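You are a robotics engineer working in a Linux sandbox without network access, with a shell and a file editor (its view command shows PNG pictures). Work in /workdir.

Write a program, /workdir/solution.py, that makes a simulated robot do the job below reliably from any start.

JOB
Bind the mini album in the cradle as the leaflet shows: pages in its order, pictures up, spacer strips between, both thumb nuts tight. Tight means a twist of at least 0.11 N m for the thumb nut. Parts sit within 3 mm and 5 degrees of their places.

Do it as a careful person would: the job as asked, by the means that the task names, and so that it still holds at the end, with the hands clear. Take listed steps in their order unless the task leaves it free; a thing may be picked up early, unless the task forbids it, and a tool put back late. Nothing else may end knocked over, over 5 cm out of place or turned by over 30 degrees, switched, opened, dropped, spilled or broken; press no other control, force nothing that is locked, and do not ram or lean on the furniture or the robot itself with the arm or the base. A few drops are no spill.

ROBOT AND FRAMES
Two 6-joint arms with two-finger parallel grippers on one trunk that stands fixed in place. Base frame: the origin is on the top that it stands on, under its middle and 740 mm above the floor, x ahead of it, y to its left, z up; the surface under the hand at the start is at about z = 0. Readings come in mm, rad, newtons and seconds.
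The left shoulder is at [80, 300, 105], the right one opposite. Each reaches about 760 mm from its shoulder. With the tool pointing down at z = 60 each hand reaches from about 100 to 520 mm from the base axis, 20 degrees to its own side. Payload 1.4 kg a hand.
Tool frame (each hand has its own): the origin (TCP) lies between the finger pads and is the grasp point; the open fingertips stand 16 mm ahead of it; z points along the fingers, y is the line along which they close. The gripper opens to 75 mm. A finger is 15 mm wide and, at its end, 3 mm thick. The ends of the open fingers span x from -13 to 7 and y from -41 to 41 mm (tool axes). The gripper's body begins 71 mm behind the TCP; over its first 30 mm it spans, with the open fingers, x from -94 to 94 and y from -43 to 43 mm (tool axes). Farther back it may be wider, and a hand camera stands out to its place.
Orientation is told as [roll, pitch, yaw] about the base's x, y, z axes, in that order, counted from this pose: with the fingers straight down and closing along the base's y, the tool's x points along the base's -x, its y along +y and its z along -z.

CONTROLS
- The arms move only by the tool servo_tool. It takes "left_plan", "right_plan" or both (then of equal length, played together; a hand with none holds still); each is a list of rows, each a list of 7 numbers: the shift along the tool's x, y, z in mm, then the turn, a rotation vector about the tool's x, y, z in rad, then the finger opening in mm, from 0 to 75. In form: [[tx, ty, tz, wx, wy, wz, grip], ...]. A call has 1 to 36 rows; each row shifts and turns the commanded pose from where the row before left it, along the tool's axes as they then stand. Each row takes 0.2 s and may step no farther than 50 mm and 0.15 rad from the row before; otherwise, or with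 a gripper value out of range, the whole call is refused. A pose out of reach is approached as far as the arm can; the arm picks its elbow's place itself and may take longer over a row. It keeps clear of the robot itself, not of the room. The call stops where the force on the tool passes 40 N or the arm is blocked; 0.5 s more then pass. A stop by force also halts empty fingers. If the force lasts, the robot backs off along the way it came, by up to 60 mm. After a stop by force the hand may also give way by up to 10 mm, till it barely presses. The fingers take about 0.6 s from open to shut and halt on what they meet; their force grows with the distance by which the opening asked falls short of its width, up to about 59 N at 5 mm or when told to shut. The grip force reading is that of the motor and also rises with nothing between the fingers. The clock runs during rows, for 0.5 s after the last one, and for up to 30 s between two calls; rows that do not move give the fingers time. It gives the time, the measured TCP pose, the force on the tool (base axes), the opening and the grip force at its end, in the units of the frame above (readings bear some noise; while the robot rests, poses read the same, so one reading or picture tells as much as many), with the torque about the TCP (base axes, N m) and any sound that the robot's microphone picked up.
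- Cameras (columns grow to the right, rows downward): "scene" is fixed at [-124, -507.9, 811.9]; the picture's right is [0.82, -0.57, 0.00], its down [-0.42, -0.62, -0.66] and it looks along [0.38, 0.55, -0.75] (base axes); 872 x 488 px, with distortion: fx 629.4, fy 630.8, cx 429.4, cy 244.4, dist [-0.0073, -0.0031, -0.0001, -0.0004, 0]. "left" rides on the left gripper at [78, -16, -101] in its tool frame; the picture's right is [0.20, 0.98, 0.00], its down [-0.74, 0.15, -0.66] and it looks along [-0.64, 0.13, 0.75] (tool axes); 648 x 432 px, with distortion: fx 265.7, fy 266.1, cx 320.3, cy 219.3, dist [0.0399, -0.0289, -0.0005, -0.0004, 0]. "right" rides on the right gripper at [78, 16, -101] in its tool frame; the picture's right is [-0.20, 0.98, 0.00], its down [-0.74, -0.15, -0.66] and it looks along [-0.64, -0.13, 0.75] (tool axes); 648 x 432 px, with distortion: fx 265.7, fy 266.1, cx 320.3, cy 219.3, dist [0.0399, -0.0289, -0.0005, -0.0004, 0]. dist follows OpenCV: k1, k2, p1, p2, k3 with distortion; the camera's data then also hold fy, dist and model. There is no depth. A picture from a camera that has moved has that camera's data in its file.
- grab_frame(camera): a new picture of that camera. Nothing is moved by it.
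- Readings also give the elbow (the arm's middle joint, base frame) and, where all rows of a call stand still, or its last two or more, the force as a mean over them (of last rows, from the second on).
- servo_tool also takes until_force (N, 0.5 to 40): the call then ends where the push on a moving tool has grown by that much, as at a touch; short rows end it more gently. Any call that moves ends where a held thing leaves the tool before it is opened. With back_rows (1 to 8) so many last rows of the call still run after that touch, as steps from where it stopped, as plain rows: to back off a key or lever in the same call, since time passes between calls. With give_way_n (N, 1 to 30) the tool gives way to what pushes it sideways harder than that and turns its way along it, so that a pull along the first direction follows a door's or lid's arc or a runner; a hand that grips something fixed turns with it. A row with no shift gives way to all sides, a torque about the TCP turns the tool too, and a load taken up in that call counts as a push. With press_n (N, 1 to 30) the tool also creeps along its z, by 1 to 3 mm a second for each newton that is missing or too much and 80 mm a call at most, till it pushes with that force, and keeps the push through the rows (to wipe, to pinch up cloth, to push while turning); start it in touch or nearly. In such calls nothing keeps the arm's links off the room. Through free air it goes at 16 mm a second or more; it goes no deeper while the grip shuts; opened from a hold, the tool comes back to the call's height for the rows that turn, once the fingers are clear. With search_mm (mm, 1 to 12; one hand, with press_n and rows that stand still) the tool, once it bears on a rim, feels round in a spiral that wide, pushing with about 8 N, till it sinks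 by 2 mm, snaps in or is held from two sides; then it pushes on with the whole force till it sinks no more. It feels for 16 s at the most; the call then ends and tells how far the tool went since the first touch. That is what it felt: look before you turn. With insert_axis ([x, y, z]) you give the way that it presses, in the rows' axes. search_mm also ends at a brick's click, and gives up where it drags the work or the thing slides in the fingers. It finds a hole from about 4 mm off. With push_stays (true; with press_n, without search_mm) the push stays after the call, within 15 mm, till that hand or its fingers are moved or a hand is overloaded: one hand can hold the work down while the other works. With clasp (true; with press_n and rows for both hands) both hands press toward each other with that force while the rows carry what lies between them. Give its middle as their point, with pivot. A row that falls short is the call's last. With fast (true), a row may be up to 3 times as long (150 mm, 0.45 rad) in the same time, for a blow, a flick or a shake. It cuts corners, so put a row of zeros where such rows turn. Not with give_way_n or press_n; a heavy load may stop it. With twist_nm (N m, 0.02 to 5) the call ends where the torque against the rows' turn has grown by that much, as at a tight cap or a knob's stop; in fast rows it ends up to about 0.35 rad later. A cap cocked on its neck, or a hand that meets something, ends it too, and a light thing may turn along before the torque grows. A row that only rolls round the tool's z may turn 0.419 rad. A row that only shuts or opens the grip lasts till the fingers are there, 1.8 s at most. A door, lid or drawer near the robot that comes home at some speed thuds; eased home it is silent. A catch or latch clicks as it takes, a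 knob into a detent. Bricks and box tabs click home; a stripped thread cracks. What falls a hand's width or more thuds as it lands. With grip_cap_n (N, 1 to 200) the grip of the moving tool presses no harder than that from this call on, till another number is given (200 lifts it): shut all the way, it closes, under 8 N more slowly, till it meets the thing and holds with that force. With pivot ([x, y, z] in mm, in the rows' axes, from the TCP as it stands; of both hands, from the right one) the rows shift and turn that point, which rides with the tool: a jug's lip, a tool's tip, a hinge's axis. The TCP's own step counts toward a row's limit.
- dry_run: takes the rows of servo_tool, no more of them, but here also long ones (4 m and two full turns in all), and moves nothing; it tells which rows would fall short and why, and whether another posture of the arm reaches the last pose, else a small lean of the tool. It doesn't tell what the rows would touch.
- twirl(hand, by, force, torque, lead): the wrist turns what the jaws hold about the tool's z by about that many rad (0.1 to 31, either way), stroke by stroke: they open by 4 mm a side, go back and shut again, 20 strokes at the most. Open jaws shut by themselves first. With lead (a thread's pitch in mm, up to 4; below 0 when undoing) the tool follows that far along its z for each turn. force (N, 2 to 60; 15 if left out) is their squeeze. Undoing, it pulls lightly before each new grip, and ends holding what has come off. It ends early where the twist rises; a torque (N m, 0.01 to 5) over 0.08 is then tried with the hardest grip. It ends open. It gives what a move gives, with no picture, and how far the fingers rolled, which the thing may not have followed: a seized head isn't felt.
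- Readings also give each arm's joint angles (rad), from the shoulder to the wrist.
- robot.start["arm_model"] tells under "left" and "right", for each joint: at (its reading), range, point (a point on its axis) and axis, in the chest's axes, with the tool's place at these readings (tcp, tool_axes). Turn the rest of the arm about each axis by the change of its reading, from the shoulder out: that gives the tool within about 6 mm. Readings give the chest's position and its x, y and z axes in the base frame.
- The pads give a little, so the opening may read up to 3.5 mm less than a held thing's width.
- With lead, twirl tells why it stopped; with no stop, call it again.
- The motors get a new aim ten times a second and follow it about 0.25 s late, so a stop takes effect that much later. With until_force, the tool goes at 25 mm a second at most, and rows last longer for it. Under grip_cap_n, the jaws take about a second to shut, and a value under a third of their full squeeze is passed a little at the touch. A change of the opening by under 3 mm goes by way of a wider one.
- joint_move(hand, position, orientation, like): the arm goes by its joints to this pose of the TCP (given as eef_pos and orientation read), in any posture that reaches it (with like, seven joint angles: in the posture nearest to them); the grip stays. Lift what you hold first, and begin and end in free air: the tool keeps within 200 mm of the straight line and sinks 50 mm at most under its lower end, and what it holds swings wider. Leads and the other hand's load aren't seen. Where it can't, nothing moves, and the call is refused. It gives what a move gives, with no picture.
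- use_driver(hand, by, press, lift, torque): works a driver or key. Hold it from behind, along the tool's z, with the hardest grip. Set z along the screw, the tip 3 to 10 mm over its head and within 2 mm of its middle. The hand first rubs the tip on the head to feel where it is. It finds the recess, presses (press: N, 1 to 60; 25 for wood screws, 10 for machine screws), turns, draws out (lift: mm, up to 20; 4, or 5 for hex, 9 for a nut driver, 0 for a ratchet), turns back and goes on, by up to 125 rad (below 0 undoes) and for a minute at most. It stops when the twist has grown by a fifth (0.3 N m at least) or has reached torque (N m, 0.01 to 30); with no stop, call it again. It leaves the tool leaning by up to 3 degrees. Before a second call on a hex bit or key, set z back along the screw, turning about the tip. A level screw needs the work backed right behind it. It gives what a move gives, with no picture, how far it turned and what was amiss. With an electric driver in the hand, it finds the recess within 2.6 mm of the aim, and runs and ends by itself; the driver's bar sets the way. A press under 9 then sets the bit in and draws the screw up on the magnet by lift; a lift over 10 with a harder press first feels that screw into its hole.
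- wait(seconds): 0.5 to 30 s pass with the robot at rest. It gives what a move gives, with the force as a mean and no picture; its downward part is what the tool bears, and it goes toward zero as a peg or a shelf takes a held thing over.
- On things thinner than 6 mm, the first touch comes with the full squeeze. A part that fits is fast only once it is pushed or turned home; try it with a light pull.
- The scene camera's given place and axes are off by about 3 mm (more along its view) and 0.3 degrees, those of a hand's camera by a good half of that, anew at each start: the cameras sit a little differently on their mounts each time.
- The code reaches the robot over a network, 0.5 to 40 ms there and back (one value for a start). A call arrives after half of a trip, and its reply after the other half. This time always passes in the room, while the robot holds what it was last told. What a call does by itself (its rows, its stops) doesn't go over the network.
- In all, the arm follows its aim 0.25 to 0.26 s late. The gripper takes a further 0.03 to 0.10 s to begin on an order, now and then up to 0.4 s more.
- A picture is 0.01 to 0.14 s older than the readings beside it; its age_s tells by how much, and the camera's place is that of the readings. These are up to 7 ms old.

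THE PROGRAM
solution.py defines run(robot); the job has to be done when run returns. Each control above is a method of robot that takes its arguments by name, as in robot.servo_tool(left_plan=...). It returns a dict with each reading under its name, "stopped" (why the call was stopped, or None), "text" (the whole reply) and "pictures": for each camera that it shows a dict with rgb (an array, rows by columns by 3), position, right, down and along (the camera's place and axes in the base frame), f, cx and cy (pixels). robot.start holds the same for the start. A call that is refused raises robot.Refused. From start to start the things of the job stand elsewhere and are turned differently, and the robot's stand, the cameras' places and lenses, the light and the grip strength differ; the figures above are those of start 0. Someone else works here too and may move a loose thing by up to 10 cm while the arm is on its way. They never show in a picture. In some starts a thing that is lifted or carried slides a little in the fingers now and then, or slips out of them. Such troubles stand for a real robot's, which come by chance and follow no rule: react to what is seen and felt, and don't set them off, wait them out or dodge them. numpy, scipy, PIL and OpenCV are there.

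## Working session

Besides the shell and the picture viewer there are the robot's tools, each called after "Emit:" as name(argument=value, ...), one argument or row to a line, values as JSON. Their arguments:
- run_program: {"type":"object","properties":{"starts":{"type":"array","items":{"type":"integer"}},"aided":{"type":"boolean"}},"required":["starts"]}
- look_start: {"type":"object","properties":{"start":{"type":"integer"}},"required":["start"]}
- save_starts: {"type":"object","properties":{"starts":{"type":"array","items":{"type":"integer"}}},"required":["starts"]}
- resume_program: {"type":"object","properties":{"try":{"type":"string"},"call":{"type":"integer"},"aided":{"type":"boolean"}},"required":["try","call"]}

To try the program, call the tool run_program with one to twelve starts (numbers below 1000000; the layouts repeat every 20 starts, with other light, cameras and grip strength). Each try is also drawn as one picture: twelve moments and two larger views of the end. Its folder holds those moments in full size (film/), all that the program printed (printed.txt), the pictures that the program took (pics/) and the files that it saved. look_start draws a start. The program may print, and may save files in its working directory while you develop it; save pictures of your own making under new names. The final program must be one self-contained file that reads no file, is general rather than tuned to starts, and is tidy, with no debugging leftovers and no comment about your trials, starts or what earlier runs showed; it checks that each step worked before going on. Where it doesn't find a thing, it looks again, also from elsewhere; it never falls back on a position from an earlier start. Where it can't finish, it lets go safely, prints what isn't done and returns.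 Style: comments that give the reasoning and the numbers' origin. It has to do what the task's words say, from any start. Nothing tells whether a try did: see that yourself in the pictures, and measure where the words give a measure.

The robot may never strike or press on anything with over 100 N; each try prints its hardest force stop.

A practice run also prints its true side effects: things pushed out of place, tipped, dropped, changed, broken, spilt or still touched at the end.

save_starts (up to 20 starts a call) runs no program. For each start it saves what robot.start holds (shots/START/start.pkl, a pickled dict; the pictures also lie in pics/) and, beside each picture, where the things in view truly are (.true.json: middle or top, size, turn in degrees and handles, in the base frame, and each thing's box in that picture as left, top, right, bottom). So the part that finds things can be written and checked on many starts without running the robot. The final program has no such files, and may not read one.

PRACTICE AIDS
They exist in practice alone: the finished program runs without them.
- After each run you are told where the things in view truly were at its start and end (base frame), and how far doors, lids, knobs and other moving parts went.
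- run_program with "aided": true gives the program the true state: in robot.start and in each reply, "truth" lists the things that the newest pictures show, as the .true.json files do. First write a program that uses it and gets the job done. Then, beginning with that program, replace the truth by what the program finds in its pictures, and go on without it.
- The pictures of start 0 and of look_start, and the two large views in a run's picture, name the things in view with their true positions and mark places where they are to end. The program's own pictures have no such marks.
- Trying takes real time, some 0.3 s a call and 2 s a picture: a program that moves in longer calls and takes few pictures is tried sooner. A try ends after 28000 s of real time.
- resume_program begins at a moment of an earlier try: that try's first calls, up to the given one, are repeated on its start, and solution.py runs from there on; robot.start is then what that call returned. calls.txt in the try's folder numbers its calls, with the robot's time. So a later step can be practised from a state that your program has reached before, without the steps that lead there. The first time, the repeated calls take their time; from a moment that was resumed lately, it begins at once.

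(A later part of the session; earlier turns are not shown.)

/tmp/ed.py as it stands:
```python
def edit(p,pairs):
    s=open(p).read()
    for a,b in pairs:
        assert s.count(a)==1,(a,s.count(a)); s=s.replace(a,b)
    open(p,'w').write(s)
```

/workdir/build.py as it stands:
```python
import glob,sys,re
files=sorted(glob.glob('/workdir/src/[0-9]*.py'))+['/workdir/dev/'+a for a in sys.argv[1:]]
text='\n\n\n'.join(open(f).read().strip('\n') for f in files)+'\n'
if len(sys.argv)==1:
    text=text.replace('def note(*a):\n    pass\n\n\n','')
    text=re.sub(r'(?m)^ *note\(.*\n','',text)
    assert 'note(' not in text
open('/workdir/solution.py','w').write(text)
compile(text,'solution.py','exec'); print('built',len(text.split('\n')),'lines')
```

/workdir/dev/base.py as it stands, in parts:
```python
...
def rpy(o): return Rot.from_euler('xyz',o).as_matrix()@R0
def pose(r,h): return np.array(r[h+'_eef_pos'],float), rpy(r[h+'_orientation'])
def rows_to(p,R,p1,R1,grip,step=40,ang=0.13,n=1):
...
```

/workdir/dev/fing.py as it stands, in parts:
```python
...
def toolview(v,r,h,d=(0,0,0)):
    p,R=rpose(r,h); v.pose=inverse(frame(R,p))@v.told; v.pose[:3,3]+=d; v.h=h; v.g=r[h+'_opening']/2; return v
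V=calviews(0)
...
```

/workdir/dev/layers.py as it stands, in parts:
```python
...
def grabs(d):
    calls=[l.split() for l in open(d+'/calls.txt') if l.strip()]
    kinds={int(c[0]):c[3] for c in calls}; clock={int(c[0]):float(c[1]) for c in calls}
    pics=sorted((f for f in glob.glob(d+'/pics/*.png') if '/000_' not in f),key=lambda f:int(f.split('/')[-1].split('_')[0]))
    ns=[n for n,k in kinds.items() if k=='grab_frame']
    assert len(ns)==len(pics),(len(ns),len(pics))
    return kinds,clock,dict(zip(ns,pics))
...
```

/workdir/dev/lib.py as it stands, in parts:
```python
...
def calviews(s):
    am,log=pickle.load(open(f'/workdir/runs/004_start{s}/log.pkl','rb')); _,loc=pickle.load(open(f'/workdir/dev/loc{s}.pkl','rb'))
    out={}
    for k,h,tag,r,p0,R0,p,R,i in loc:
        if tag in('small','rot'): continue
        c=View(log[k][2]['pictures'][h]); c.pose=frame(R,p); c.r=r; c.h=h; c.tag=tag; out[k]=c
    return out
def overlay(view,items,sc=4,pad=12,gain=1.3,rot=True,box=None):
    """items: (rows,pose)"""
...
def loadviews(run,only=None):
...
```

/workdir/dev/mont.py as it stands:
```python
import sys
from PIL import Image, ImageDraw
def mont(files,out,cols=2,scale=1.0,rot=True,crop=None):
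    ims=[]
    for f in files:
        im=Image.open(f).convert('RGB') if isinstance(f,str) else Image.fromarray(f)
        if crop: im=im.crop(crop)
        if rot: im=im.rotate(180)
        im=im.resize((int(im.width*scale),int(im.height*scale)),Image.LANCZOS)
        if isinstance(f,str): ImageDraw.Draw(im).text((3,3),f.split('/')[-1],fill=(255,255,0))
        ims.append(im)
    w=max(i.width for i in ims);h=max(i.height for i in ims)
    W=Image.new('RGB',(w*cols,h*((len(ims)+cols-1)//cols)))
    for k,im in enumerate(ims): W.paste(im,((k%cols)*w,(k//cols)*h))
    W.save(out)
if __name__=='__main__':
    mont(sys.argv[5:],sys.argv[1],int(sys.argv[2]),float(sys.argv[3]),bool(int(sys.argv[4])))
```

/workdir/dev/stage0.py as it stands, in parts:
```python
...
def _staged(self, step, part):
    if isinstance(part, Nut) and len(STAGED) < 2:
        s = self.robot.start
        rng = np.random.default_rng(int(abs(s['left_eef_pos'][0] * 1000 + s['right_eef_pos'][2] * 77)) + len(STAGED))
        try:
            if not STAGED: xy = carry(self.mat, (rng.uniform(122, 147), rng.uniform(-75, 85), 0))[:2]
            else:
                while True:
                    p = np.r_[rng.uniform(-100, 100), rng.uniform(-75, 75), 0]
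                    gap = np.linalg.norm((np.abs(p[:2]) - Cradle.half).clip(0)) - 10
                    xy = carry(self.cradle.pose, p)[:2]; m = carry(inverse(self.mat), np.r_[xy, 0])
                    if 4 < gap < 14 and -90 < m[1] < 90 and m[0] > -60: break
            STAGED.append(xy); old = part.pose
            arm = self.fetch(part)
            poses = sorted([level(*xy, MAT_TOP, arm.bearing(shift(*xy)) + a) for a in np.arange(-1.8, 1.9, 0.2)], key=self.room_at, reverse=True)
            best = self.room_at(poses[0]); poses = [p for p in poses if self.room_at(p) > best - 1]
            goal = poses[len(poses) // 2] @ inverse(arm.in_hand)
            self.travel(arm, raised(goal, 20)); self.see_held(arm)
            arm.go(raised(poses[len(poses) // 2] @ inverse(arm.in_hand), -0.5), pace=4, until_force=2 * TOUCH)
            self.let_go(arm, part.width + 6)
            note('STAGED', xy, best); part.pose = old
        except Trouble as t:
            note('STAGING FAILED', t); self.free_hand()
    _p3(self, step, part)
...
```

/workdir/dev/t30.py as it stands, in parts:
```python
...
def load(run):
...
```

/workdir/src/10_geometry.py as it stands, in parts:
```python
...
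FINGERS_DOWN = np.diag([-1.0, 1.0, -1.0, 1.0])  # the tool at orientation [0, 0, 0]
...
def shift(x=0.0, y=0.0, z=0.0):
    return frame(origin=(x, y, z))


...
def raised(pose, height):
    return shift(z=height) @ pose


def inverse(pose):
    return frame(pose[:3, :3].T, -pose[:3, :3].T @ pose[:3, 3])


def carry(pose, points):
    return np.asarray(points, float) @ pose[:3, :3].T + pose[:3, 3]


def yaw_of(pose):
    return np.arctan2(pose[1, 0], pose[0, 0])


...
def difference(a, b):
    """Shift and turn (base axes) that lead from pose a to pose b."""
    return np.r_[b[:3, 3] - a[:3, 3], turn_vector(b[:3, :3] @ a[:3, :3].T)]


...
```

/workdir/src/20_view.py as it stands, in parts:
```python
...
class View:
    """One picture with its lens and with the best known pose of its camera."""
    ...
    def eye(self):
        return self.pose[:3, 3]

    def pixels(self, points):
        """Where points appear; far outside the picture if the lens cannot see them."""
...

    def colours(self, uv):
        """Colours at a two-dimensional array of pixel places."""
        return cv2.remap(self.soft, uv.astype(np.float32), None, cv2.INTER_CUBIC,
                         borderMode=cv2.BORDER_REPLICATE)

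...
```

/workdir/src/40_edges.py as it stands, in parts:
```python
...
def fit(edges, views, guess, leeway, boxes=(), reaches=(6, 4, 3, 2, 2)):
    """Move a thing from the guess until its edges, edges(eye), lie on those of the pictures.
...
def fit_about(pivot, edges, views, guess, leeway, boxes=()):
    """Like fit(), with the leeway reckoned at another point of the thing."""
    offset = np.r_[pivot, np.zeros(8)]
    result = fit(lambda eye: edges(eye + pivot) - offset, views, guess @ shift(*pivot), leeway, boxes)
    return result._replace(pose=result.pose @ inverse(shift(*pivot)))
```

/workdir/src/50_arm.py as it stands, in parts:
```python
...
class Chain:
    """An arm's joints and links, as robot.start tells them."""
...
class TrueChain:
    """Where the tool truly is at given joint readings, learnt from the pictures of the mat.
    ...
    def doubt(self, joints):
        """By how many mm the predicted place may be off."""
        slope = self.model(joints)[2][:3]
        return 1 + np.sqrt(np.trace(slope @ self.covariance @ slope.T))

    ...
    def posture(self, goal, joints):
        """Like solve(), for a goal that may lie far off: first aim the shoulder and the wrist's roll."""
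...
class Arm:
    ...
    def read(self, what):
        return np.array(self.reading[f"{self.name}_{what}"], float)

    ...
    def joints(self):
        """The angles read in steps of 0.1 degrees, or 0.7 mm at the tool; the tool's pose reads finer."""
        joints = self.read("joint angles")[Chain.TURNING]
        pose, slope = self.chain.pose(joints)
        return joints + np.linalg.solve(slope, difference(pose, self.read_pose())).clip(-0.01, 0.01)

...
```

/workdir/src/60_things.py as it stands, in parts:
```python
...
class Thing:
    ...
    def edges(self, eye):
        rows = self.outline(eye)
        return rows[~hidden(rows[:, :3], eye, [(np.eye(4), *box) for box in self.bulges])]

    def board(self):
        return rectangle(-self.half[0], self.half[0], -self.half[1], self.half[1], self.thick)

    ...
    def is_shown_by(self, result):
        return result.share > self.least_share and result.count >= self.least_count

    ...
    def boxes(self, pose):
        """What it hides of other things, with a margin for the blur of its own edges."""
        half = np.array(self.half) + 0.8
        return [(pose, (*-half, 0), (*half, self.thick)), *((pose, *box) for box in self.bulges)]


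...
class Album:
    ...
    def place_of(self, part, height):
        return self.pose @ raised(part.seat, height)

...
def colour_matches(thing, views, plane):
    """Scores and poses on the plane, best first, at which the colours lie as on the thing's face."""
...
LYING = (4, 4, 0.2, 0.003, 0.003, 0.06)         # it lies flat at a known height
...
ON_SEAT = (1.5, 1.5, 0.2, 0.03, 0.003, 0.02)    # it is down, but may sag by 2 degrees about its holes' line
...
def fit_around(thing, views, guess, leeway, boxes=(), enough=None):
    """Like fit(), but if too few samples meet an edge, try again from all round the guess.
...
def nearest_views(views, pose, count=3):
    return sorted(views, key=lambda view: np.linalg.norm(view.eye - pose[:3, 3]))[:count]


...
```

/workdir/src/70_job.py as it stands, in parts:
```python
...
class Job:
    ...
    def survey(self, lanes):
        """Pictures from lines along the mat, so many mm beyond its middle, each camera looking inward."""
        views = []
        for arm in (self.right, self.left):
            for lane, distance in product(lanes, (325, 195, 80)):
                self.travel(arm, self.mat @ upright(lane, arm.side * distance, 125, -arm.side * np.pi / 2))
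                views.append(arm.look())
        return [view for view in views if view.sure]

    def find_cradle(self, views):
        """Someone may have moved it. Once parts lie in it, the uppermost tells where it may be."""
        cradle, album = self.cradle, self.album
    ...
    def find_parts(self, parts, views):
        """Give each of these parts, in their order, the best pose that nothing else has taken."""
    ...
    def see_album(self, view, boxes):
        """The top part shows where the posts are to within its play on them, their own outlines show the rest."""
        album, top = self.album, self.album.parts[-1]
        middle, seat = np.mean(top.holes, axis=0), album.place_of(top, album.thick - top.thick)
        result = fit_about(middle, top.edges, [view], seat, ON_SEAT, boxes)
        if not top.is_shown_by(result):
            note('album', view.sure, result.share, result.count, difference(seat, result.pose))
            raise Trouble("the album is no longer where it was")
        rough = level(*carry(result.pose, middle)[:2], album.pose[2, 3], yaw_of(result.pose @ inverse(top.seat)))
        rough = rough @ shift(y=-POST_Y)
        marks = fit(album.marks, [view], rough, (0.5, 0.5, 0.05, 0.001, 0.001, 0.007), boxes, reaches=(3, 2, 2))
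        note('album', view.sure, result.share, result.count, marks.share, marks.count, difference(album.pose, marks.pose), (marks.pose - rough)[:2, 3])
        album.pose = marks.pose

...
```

```bash
cd /workdir; export PYTHONPATH=$PYTHONPATH:/workdir/dev; cat > /tmp/c.py <<'E'
from lib import *
import json
from PIL import Image
from layers import grabs
class U(pickle.Unpickler):
    def persistent_load(self,pid): return None if pid[0]=='@' else globals()[pid]
job=U(open('/workdir/runs/067_start227/state_245.pkl','rb')).load()
kinds,clock,pics=grabs('/workdir/runs/066_start227')
class Fake:
    def grab_frame(self,camera): return {'pictures':{camera:self.pic}}
fake=Fake()
def look(n,opening):
    f=pics[n]; h=f.split('_')[-1][:-4]; arm=getattr(job,h); arm.robot=fake
    j=json.load(open(f[:-3]+'json')); j['rgb']=np.array(Image.open(f).convert('RGB')); fake.pic=j
    tool=View(j).told@inverse(arm.told_mount)
    z=TrueChain(arm.chain); z.errors[:]=0
    q=z.posture(tool,arm.read('joint angles')[Chain.TURNING])
    q7=np.zeros(7); q7[Chain.TURNING]=q
    arm.reading=dict(arm.reading); arm.reading.update({h+'_joint angles':q7,h+'_eef_pos':tool[:3,3],h+'_orientation':Rotation.from_matrix((tool@inverse(FINGERS_DOWN))[:3,:3]).as_euler('xyz'),h+'_opening':opening})
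    exp=arm.pose; d=arm.true.doubt(arm.joints)
    v=arm.look()
    print(n,h,v.sure,'doubt %.1f'%d,difference(exp,arm.pose)*[1,1,1,57,57,57])
    return v
al=job.album; top=al.parts[-1]
print(al.pose[:3,3],np.degrees(yaw_of(al.pose)),top.name,al.thick)
middle,seat=np.mean(top.holes,axis=0),al.place_of(top,al.thick-top.thick)
V={n:look(n,o) for n,o in ((293,75),(297,71),(299,71),(301,66),(304,57),(306,57),(310,75),(312,75),(314,75),(317,57),(319,57),(321,57),(323,57))}
ims=[]
for n in (293,306,314,323):
    v=V[n]
    for d in ((0,0),(0,2),(0,-2),(2,0),(-2,0)):
        r=fit_about(middle,top.edges,[v],shift(*d)@seat,ON_SEAT)
        print(n,d,round(r.share,2),r.count,difference(seat,r.pose)*[1,1,1,57,57,57])
    ims.append(overlay(v,[(top.edges(carry(inverse(seat),v.eye)),seat)],sc=3,pad=30,gain=1.1))
H=max(i.shape[0] for i in ims)
Image.fromarray(np.hstack([np.pad(i,((0,H-i.shape[0]),(0,4),(0,0))) for i in ims])).save('/tmp/c.png')
views=[V[n] for n in (310,312,314,317,319,321) if V[n].sure]
nut=job.nuts[0]
for score,pose in colour_matches(nut,views,raised(job.mat,nut.face_height)):
    near=nearest_views(views,pose)
    r=fit_around(nut,near,raised(pose,-nut.face_height),LYING)
    print('nut',round(score,2),pose[:3,3],round(r.share,2),r.count,[(round(fit(nut.edges,[v],r.pose,LYING).share,2),v.eye.round()) for v in near])
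E
python /tmp/c.py
```

```text
[281.52  19.52  31.66] -89.9639043041152 spacer strip 26.2
293 right True doubt 1.6 [ 1.69 -1.02 -0.12  0.02  0.01 -0.17]
297 left True doubt 1.5 [-0.04  1.44  0.94  0.12 -0.04 -0.02]
299 left True doubt 1.5 [ 0.    0.06 -0.57  0.03 -0.03  0.02]
301 left True doubt 1.5 [-0.01  0.06  0.23 -0.03  0.05 -0.01]
304 left True doubt 1.5 [ 0.08 -0.19 -0.36 -0.01 -0.06 -0.01]
306 left True doubt 1.5 [-0.85 -0.66  0.36 -0.04  0.02 -0.16]
310 right True doubt 1.5 [-0.9  -0.08 -0.01  0.16  0.08 -0.04]
312 right True doubt 1.4 [ 0.24  0.87  0.21 -0.04 -0.13  0.26]
314 right True doubt 1.4 [ 0.08  0.02 -0.26 -0.08 -0.04  0.01]
317 left True doubt 1.5 [-0.44  1.78  0.37  0.19  0.    0.21]
319 left True doubt 1.4 [ 0.77 -0.54 -0.21 -0.17 -0.01 -0.19]
321 left True doubt 1.5 [-0.4  -0.8  -0.23  0.01 -0.06 -0.07]
323 left True doubt 1.6 [0.07 0.3  0.34 0.03 0.1  0.05]
293 (0, 0) 0.9 80 [ 0.77 -0.32  0.01  0.01 -0.15 -0.05]
293 (0, 2) 0.9 80 [ 0.76 -0.27 -0.    0.01 -0.14 -0.03]
293 (0, -2) 0.91 80 [ 0.76 -0.42  0.04  0.02 -0.13 -0.06]
293 (2, 0) 0.89 80 [ 0.78 -0.31  0.01  0.01 -0.22 -0.06]
293 (-2, 0) 0.89 80 [ 0.75 -0.33  0.02  0.01 -0.01 -0.04]
306 (0, 0) 0.91 110 [ 1.12 -0.77  0.05 -0.01 -2.05 -0.01]
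306 (0, 2) 0.9 110 [ 1.09 -0.7   0.07 -0.01 -1.92 -0.  ]
306 (0, -2) 0.91 110 [ 1.14 -0.83  0.04 -0.01 -2.04 -0.01]
306 (2, 0) 0.91 110 [ 1.15 -0.78  0.03 -0.01 -2.12  0.  ]
306 (-2, 0) 0.53 110 [ 0.12 -0.87  0.05 -0.04 -1.4   1.64]
314 (0, 0) 0.92 52 [ 0.53 -0.23  0.01  0.02 -0.02  0.06]
314 (0, 2) 0.92 52 [ 0.54 -0.11 -0.02  0.03  0.    0.06]
314 (0, -2) 0.92 52 [ 0.56 -0.36  0.03  0.01 -0.04  0.04]
314 (2, 0) 0.92 52 [ 0.61 -0.22  0.01  0.03 -0.16  0.04]
314 (-2, 0) 0.9 52 [ 0.47 -0.22  0.    0.02  0.12  0.05]
323 (0, 0) 0.92 107 [ 1.24 -0.73  0.06 -0.01 -2.68  0.01]
323 (0, 2) 0.9 107 [ 1.23 -0.67  0.07 -0.01 -2.65  0.01]
323 (0, -2) 0.91 107 [ 1.27 -0.82  0.05 -0.01 -2.82 -0.01]
323 (2, 0) 0.9 107 [ 1.27 -0.75  0.04 -0.01 -2.72  0.02]
323 (-2, 0) 0.54 107 [ 0.37 -1.    0.05 -0.04 -1.17  1.65]
nut 0.7 [264.73 -18.34  20.  ] 0.55 89 [(np.float64(0.53), array([ 328., -136.,  234.])), (np.float64(0.78), array([325., 174., 231.])), (0.0, array([ 327., -249.,  235.]))]
nut 0.66 [422.74 -22.11  20.  ] 0.98 124 [(np.float64(1.0), array([ 328., -136.,  234.])), (0.0, array([325., 174., 231.])), (np.float64(1.0), array([ 327., -249.,  235.]))]
nut 0.53 [248.63  49.63  20.  ] 0.62 66 [(np.float64(0.65), array([325., 174., 231.])), (0.0, array([ 328., -136.,  234.])), (0.0, array([325., 291., 229.]))]
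nut 0.46 [280.7    7.68  20.  ] 0.56 63 [(np.float64(0.37), array([ 328., -136.,  234.])), (0.0, array([325., 174., 231.])), (np.float64(0.66), array([ 327., -249.,  235.]))]
nut 0.45 [274.64  47.67  20.  ] 0.62 66 [(np.float64(0.53), array([325., 174., 231.])), (0.0, array([ 328., -136.,  234.])), (0.0, array([325., 291., 229.]))]
nut 0.28 [408.63  49.87  20.  ] 0.52 176 [(np.float64(0.18), array([325., 174., 231.])), (np.float64(0.98), array([ 328., -136.,  234.])), (np.float64(0.36), array([325., 291., 229.]))]
nut 0.25 [286.66  29.69  20.  ] 0.57 76 [(np.float64(0.35), array([325., 174., 231.])), (np.float64(0.56), array([ 328., -136.,  234.])), (np.float64(0.87), array([325., 291., 229.]))]
```

View /tmp/c.png

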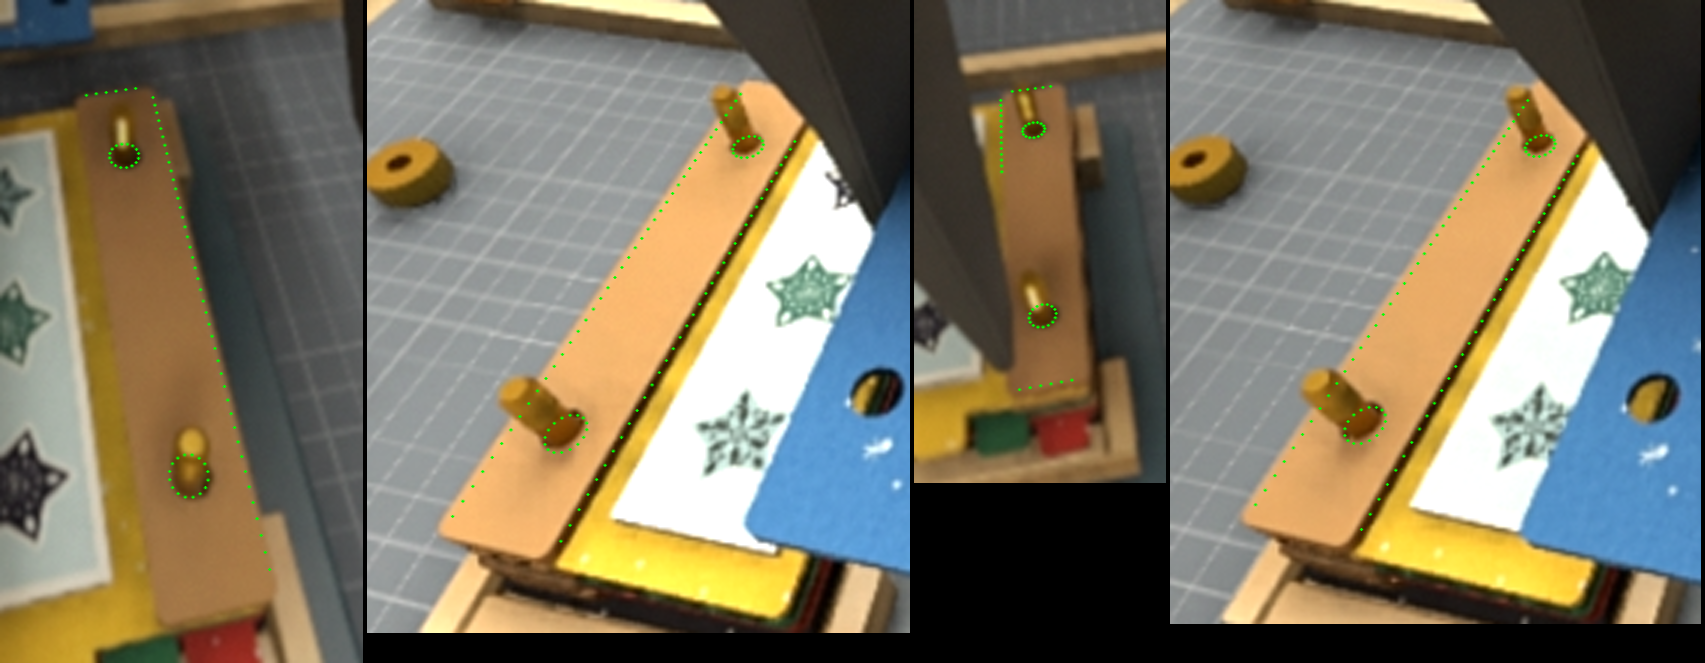

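```bash
cd /workdir; export PYTHONPATH=$PYTHONPATH:/workdir/dev; cat > /tmp/e1.py <<'E'
exec(open('/tmp/ed.py').read())
edit('/workdir/src/20_view.py',[('''    def colours(self, uv):
''','''    def hide(self, points):
        """Leave out what lies behind a body with these corners."""
        cv2.fillConvexPoly(self.free, cv2.convexHull(np.round(self.pixels(points)).astype(np.int32)), 0)

    def colours(self, uv):
''')])
edit('/workdir/src/70_job.py',[('''                views.append(arm.look())
        return [view for view in views if view.sure]
''','''                views.append(arm.look())
                if arm.load:
                    views[-1].hide(carry(arm.pose @ arm.in_hand, arm.load.board()[:, :3]))
        return [view for view in views if view.sure]
'''),('''        result = fit_about(middle, top.edges, [view], seat, ON_SEAT, boxes)
        if not top.is_shown_by(result):
''','''        # It has 2 mm of play to either side in the cradle. The first good fit counts, else the best.
        results = [fit_about(middle, top.edges, [view], seat @ shift(y=aside), ON_SEAT, boxes) for aside in (0, -2, 2)]
        result = max(results, key=lambda result: min(result.share, top.good_share))
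        if not top.is_shown_by(result):
''')])
E
python /tmp/e1.py
python - <<'E'
s=open('/tmp/c.py').read()
s=s[:s.index('ims=[]')]
s+='''
page=job.pages['blue']; arm=job.left
G=loadviews('067_start227',[108,109])
in_hand=G[108].in_hand; print(G[108].load)
base=al.pose.copy()
for dx in (-4,-3,-2,0,2,3,4):
    al.pose=shift(dx)@base
    v=V[306]
    try:
        job.see_album(v,page.boxes(v.pose@inverse(arm.mount)@in_hand)); print(dx,'->',al.pose[:3,3],np.degrees(yaw_of(al.pose)).round(2))
    except Trouble as t: print(dx,t)
al.pose=base
ims=[]
for n in (317,319,321):
    v=V[n]; v.hide(carry(v.pose@inverse(arm.mount)@in_hand,page.board()[:,:3]))
    ims.append(u8(v.rgb*(0.45+0.55*v.free[...,None]))[::-1,::-1])
Image.fromarray(np.hstack(ims)).save('/tmp/c.png')
views=[V[n] for n in (310,312,314,317,319,321)]
job.look_round=None
job.find_cradle(views); print('album',al.pose[:3,3],'cradle',job.cradle.pose[:3,3])
loose=[p for p in job.missing if p is not page]
job.find_parts(loose,views)
print([(p.name,None if p.pose is None else p.pose[:3,3].round(1).tolist()) for p in loose])
'''
open('/tmp/c2.py','w').write(s)
E
python /tmp/c2.py | tail -12
```

```text
321 left True doubt 1.5 [-0.4  -0.8  -0.23  0.01 -0.06 -0.07]
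323 left True doubt 1.6 [0.07 0.3  0.34 0.03 0.1  0.05]
blue page
-4 the album is no longer where it was
-3 the album is no longer where it was
-2 -> [281.98  19.3   31.65] -89.81
0 -> [281.98  19.31  31.65] -89.81
2 -> [281.97  19.3   31.65] -89.82
3 -> [281.99  19.3   31.65] -89.81
4 -> [281.99  19.3   31.65] -89.82
album [282.09  19.09  31.66] cradle [281.46  19.26   7.67]
[('patterned cover', [386.3, -294.8, 20.0]), ('spacer strip', [449.1, -144.7, 20.0]), ('thumb nut', [410.8, 54.7, 8.0]), ('thumb nut', [424.0, -20.2, 8.0])]
```

View /tmp/c.png

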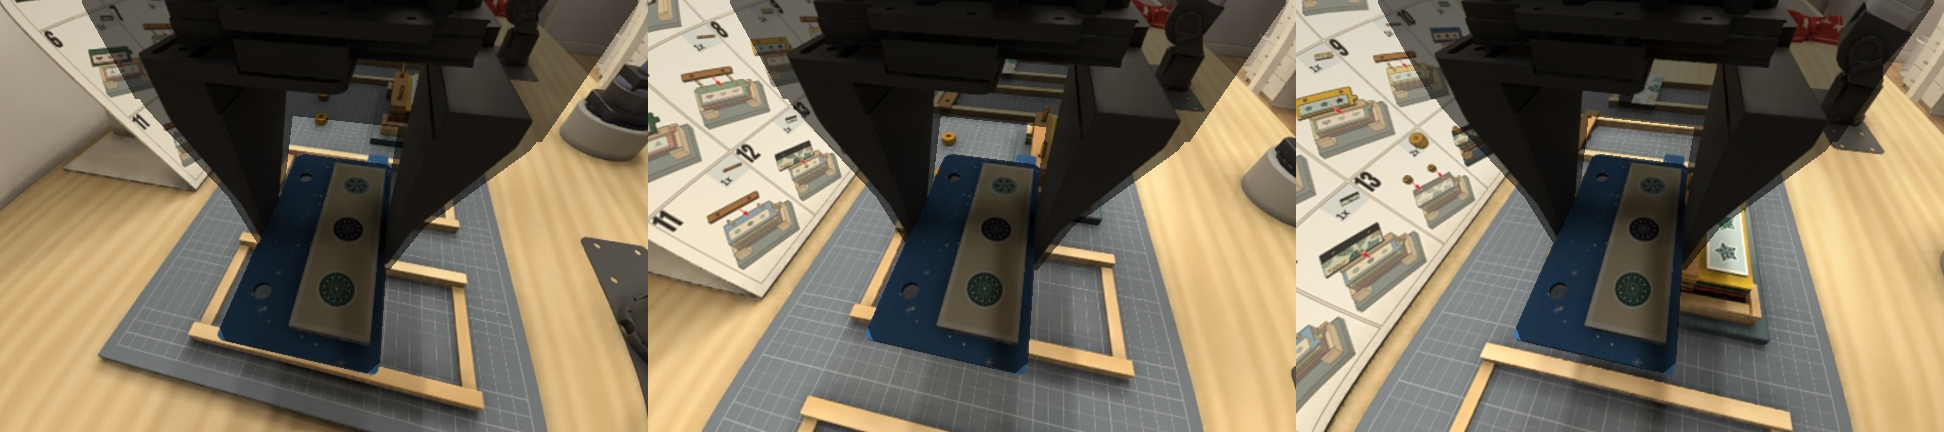

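```bash
cd /workdir; export PYTHONPATH=$PYTHONPATH:/workdir/dev; cat > /tmp/e2.py <<'E'
exec(open('/tmp/ed.py').read())
edit('/workdir/src/70_job.py',[('''        # It has 2 mm of play to either side in the cradle. The first good fit counts, else the best.
        results = [fit_about(middle, top.edges, [view], seat @ shift(y=aside), ON_SEAT, boxes) for aside in (0, -2, 2)]
''','''        # It has 4 mm of play in the cradle, and beside a strip's edge runs that of its shadow. So the
        # fit is begun at several places; the first good one counts, else the best.
        results = [fit_about(middle, top.edges, [view], seat @ shift(y=aside), ON_SEAT, boxes)
                   for aside in (0, -1.5, 1.5, -3, 3)]
''')])
E
python /tmp/e2.py; python /tmp/c2.py | tail -10
cat > /tmp/d.py <<'E'
from lib import *
import re,time
class U(pickle.Unpickler):
    def persistent_load(self,pid): return None if pid[0]=='@' else globals()[pid]
err={d:[] for d in (0,-3.5,-2,2,3.5)}; T=[]
for run in ('067_start227','067_start225','065_start195','065_start180','064_start37','064_start73'):
    N=open(f'/workdir/runs/{run}/notes.txt').read().split('\n'); state=None; todo=[]
    for l in N:
        if m:=re.match(r'#\d+ c\d+ \d+s STATE (\d+)',l): state=m[1]
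        elif m:=re.match(r'#(\d+) c\d+ \d+s album True',l): todo.append((int(m[1]),state))
    V=loadviews(run,[k for k,_ in todo])
    for k,state in todo:
        job=U(open(f'/workdir/runs/{run}/state_{state}.pkl','rb')).load(); v=V[k]
        part=next(p for p in job.parts if p.name==v.load); base=job.album.pose.copy(); ref=None
        for d in err:
            job.album.pose=base@shift(y=d); t=time.time()
            try:
                job.see_album(v,part.boxes(v.tool@v.in_hand)); P=carry(job.album.pose,[(-35,19,0),(35,19,0)])
                if ref is None: ref=P
                err[d].append(np.linalg.norm(P-ref,axis=1).max())
            except Trouble: err[d].append(99)
            T.append(time.time()-t)
for d,e in err.items():
    e=np.array(e); print(d,len(e),'alarms',(e>90).sum(),'off>0.5',((e>.5)&(e<90)).sum(),'median',np.median(e).round(2),np.sort(e)[-4:])
print('time',np.mean(T))
E
python /tmp/d.py
```

```text
blue page
-4 the album is no longer where it was
-3 -> [281.96  19.31  31.65] -89.82
-2 -> [281.94  19.32  31.65] -89.84
0 -> [281.98  19.31  31.65] -89.81
2 -> [281.97  19.3   31.65] -89.82
3 -> [281.99  19.3   31.65] -89.81
4 -> [281.99  19.3   31.65] -89.82
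album [282.09  19.09  31.66] cradle [281.46  19.26   7.67]
[('patterned cover', [386.3, -294.8, 20.0]), ('spacer strip', [449.1, -144.7, 20.0]), ('thumb nut', [410.8, 54.7, 8.0]), ('thumb nut', [424.0, -20.2, 8.0])]
0 72 alarms 0 off>0.5 0 median 0.0 [0. 0. 0. 0.]
-3.5 72 alarms 0 off>0.5 1 median 0.03 [0.09 0.1  0.12 1.04]
-2 72 alarms 0 off>0.5 0 median 0.03 [0.09 0.09 0.1  0.11]
2 72 alarms 0 off>0.5 0 median 0.02 [0.07 0.07 0.08 0.17]
3.5 72 alarms 0 off>0.5 0 median 0.03 [0.09 0.1  0.13 0.17]
time 0.07968945900599161
```

```bash
cd /workdir; python build.py; md5sum solution.py; awk 'length>120{print FILENAME": "FNR}' solution.py; grep -n "note(\|open(\|pickle\|truth\|start [0-9]\|trial\|run [0-9]" solution.py; python -c "
import ast;ast.parse(open('solution.py').read());print('ok')"; diff solution.py dev/keep/final_066.py; cp solution.py dev/keep/final_068.py; rm -rf dev/keep/src_068; cp -r src dev/keep/src_068
```

```text
built 1908 lines
b73cde168a2016589a6e58cf71e18e05  solution.py
ok
152,155d151
<     def hide(self, points):
<         """Leave out what lies behind a body with these corners."""
<         cv2.fillConvexPoly(self.free, cv2.convexHull(np.round(self.pixels(points)).astype(np.int32)), 0)
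< 
1375,1376d1370
<                 if arm.load:
<                     views[-1].hide(carry(arm.pose @ arm.in_hand, arm.load.board()[:, :3]))
1650,1654c1644
<         # It has 4 mm of play in the cradle, and beside a strip's edge runs that of its shadow. So the
<         # fit is begun at several places; the first good one counts, else the best.
<         results = [fit_about(middle, top.edges, [view], seat @ shift(y=aside), ON_SEAT, boxes)
<                    for aside in (0, -1.5, 1.5, -3, 3)]
<         result = max(results, key=lambda result: min(result.share, top.good_share))
---
>         result = fit_about(middle, top.edges, [view], seat, ON_SEAT, boxes)
```

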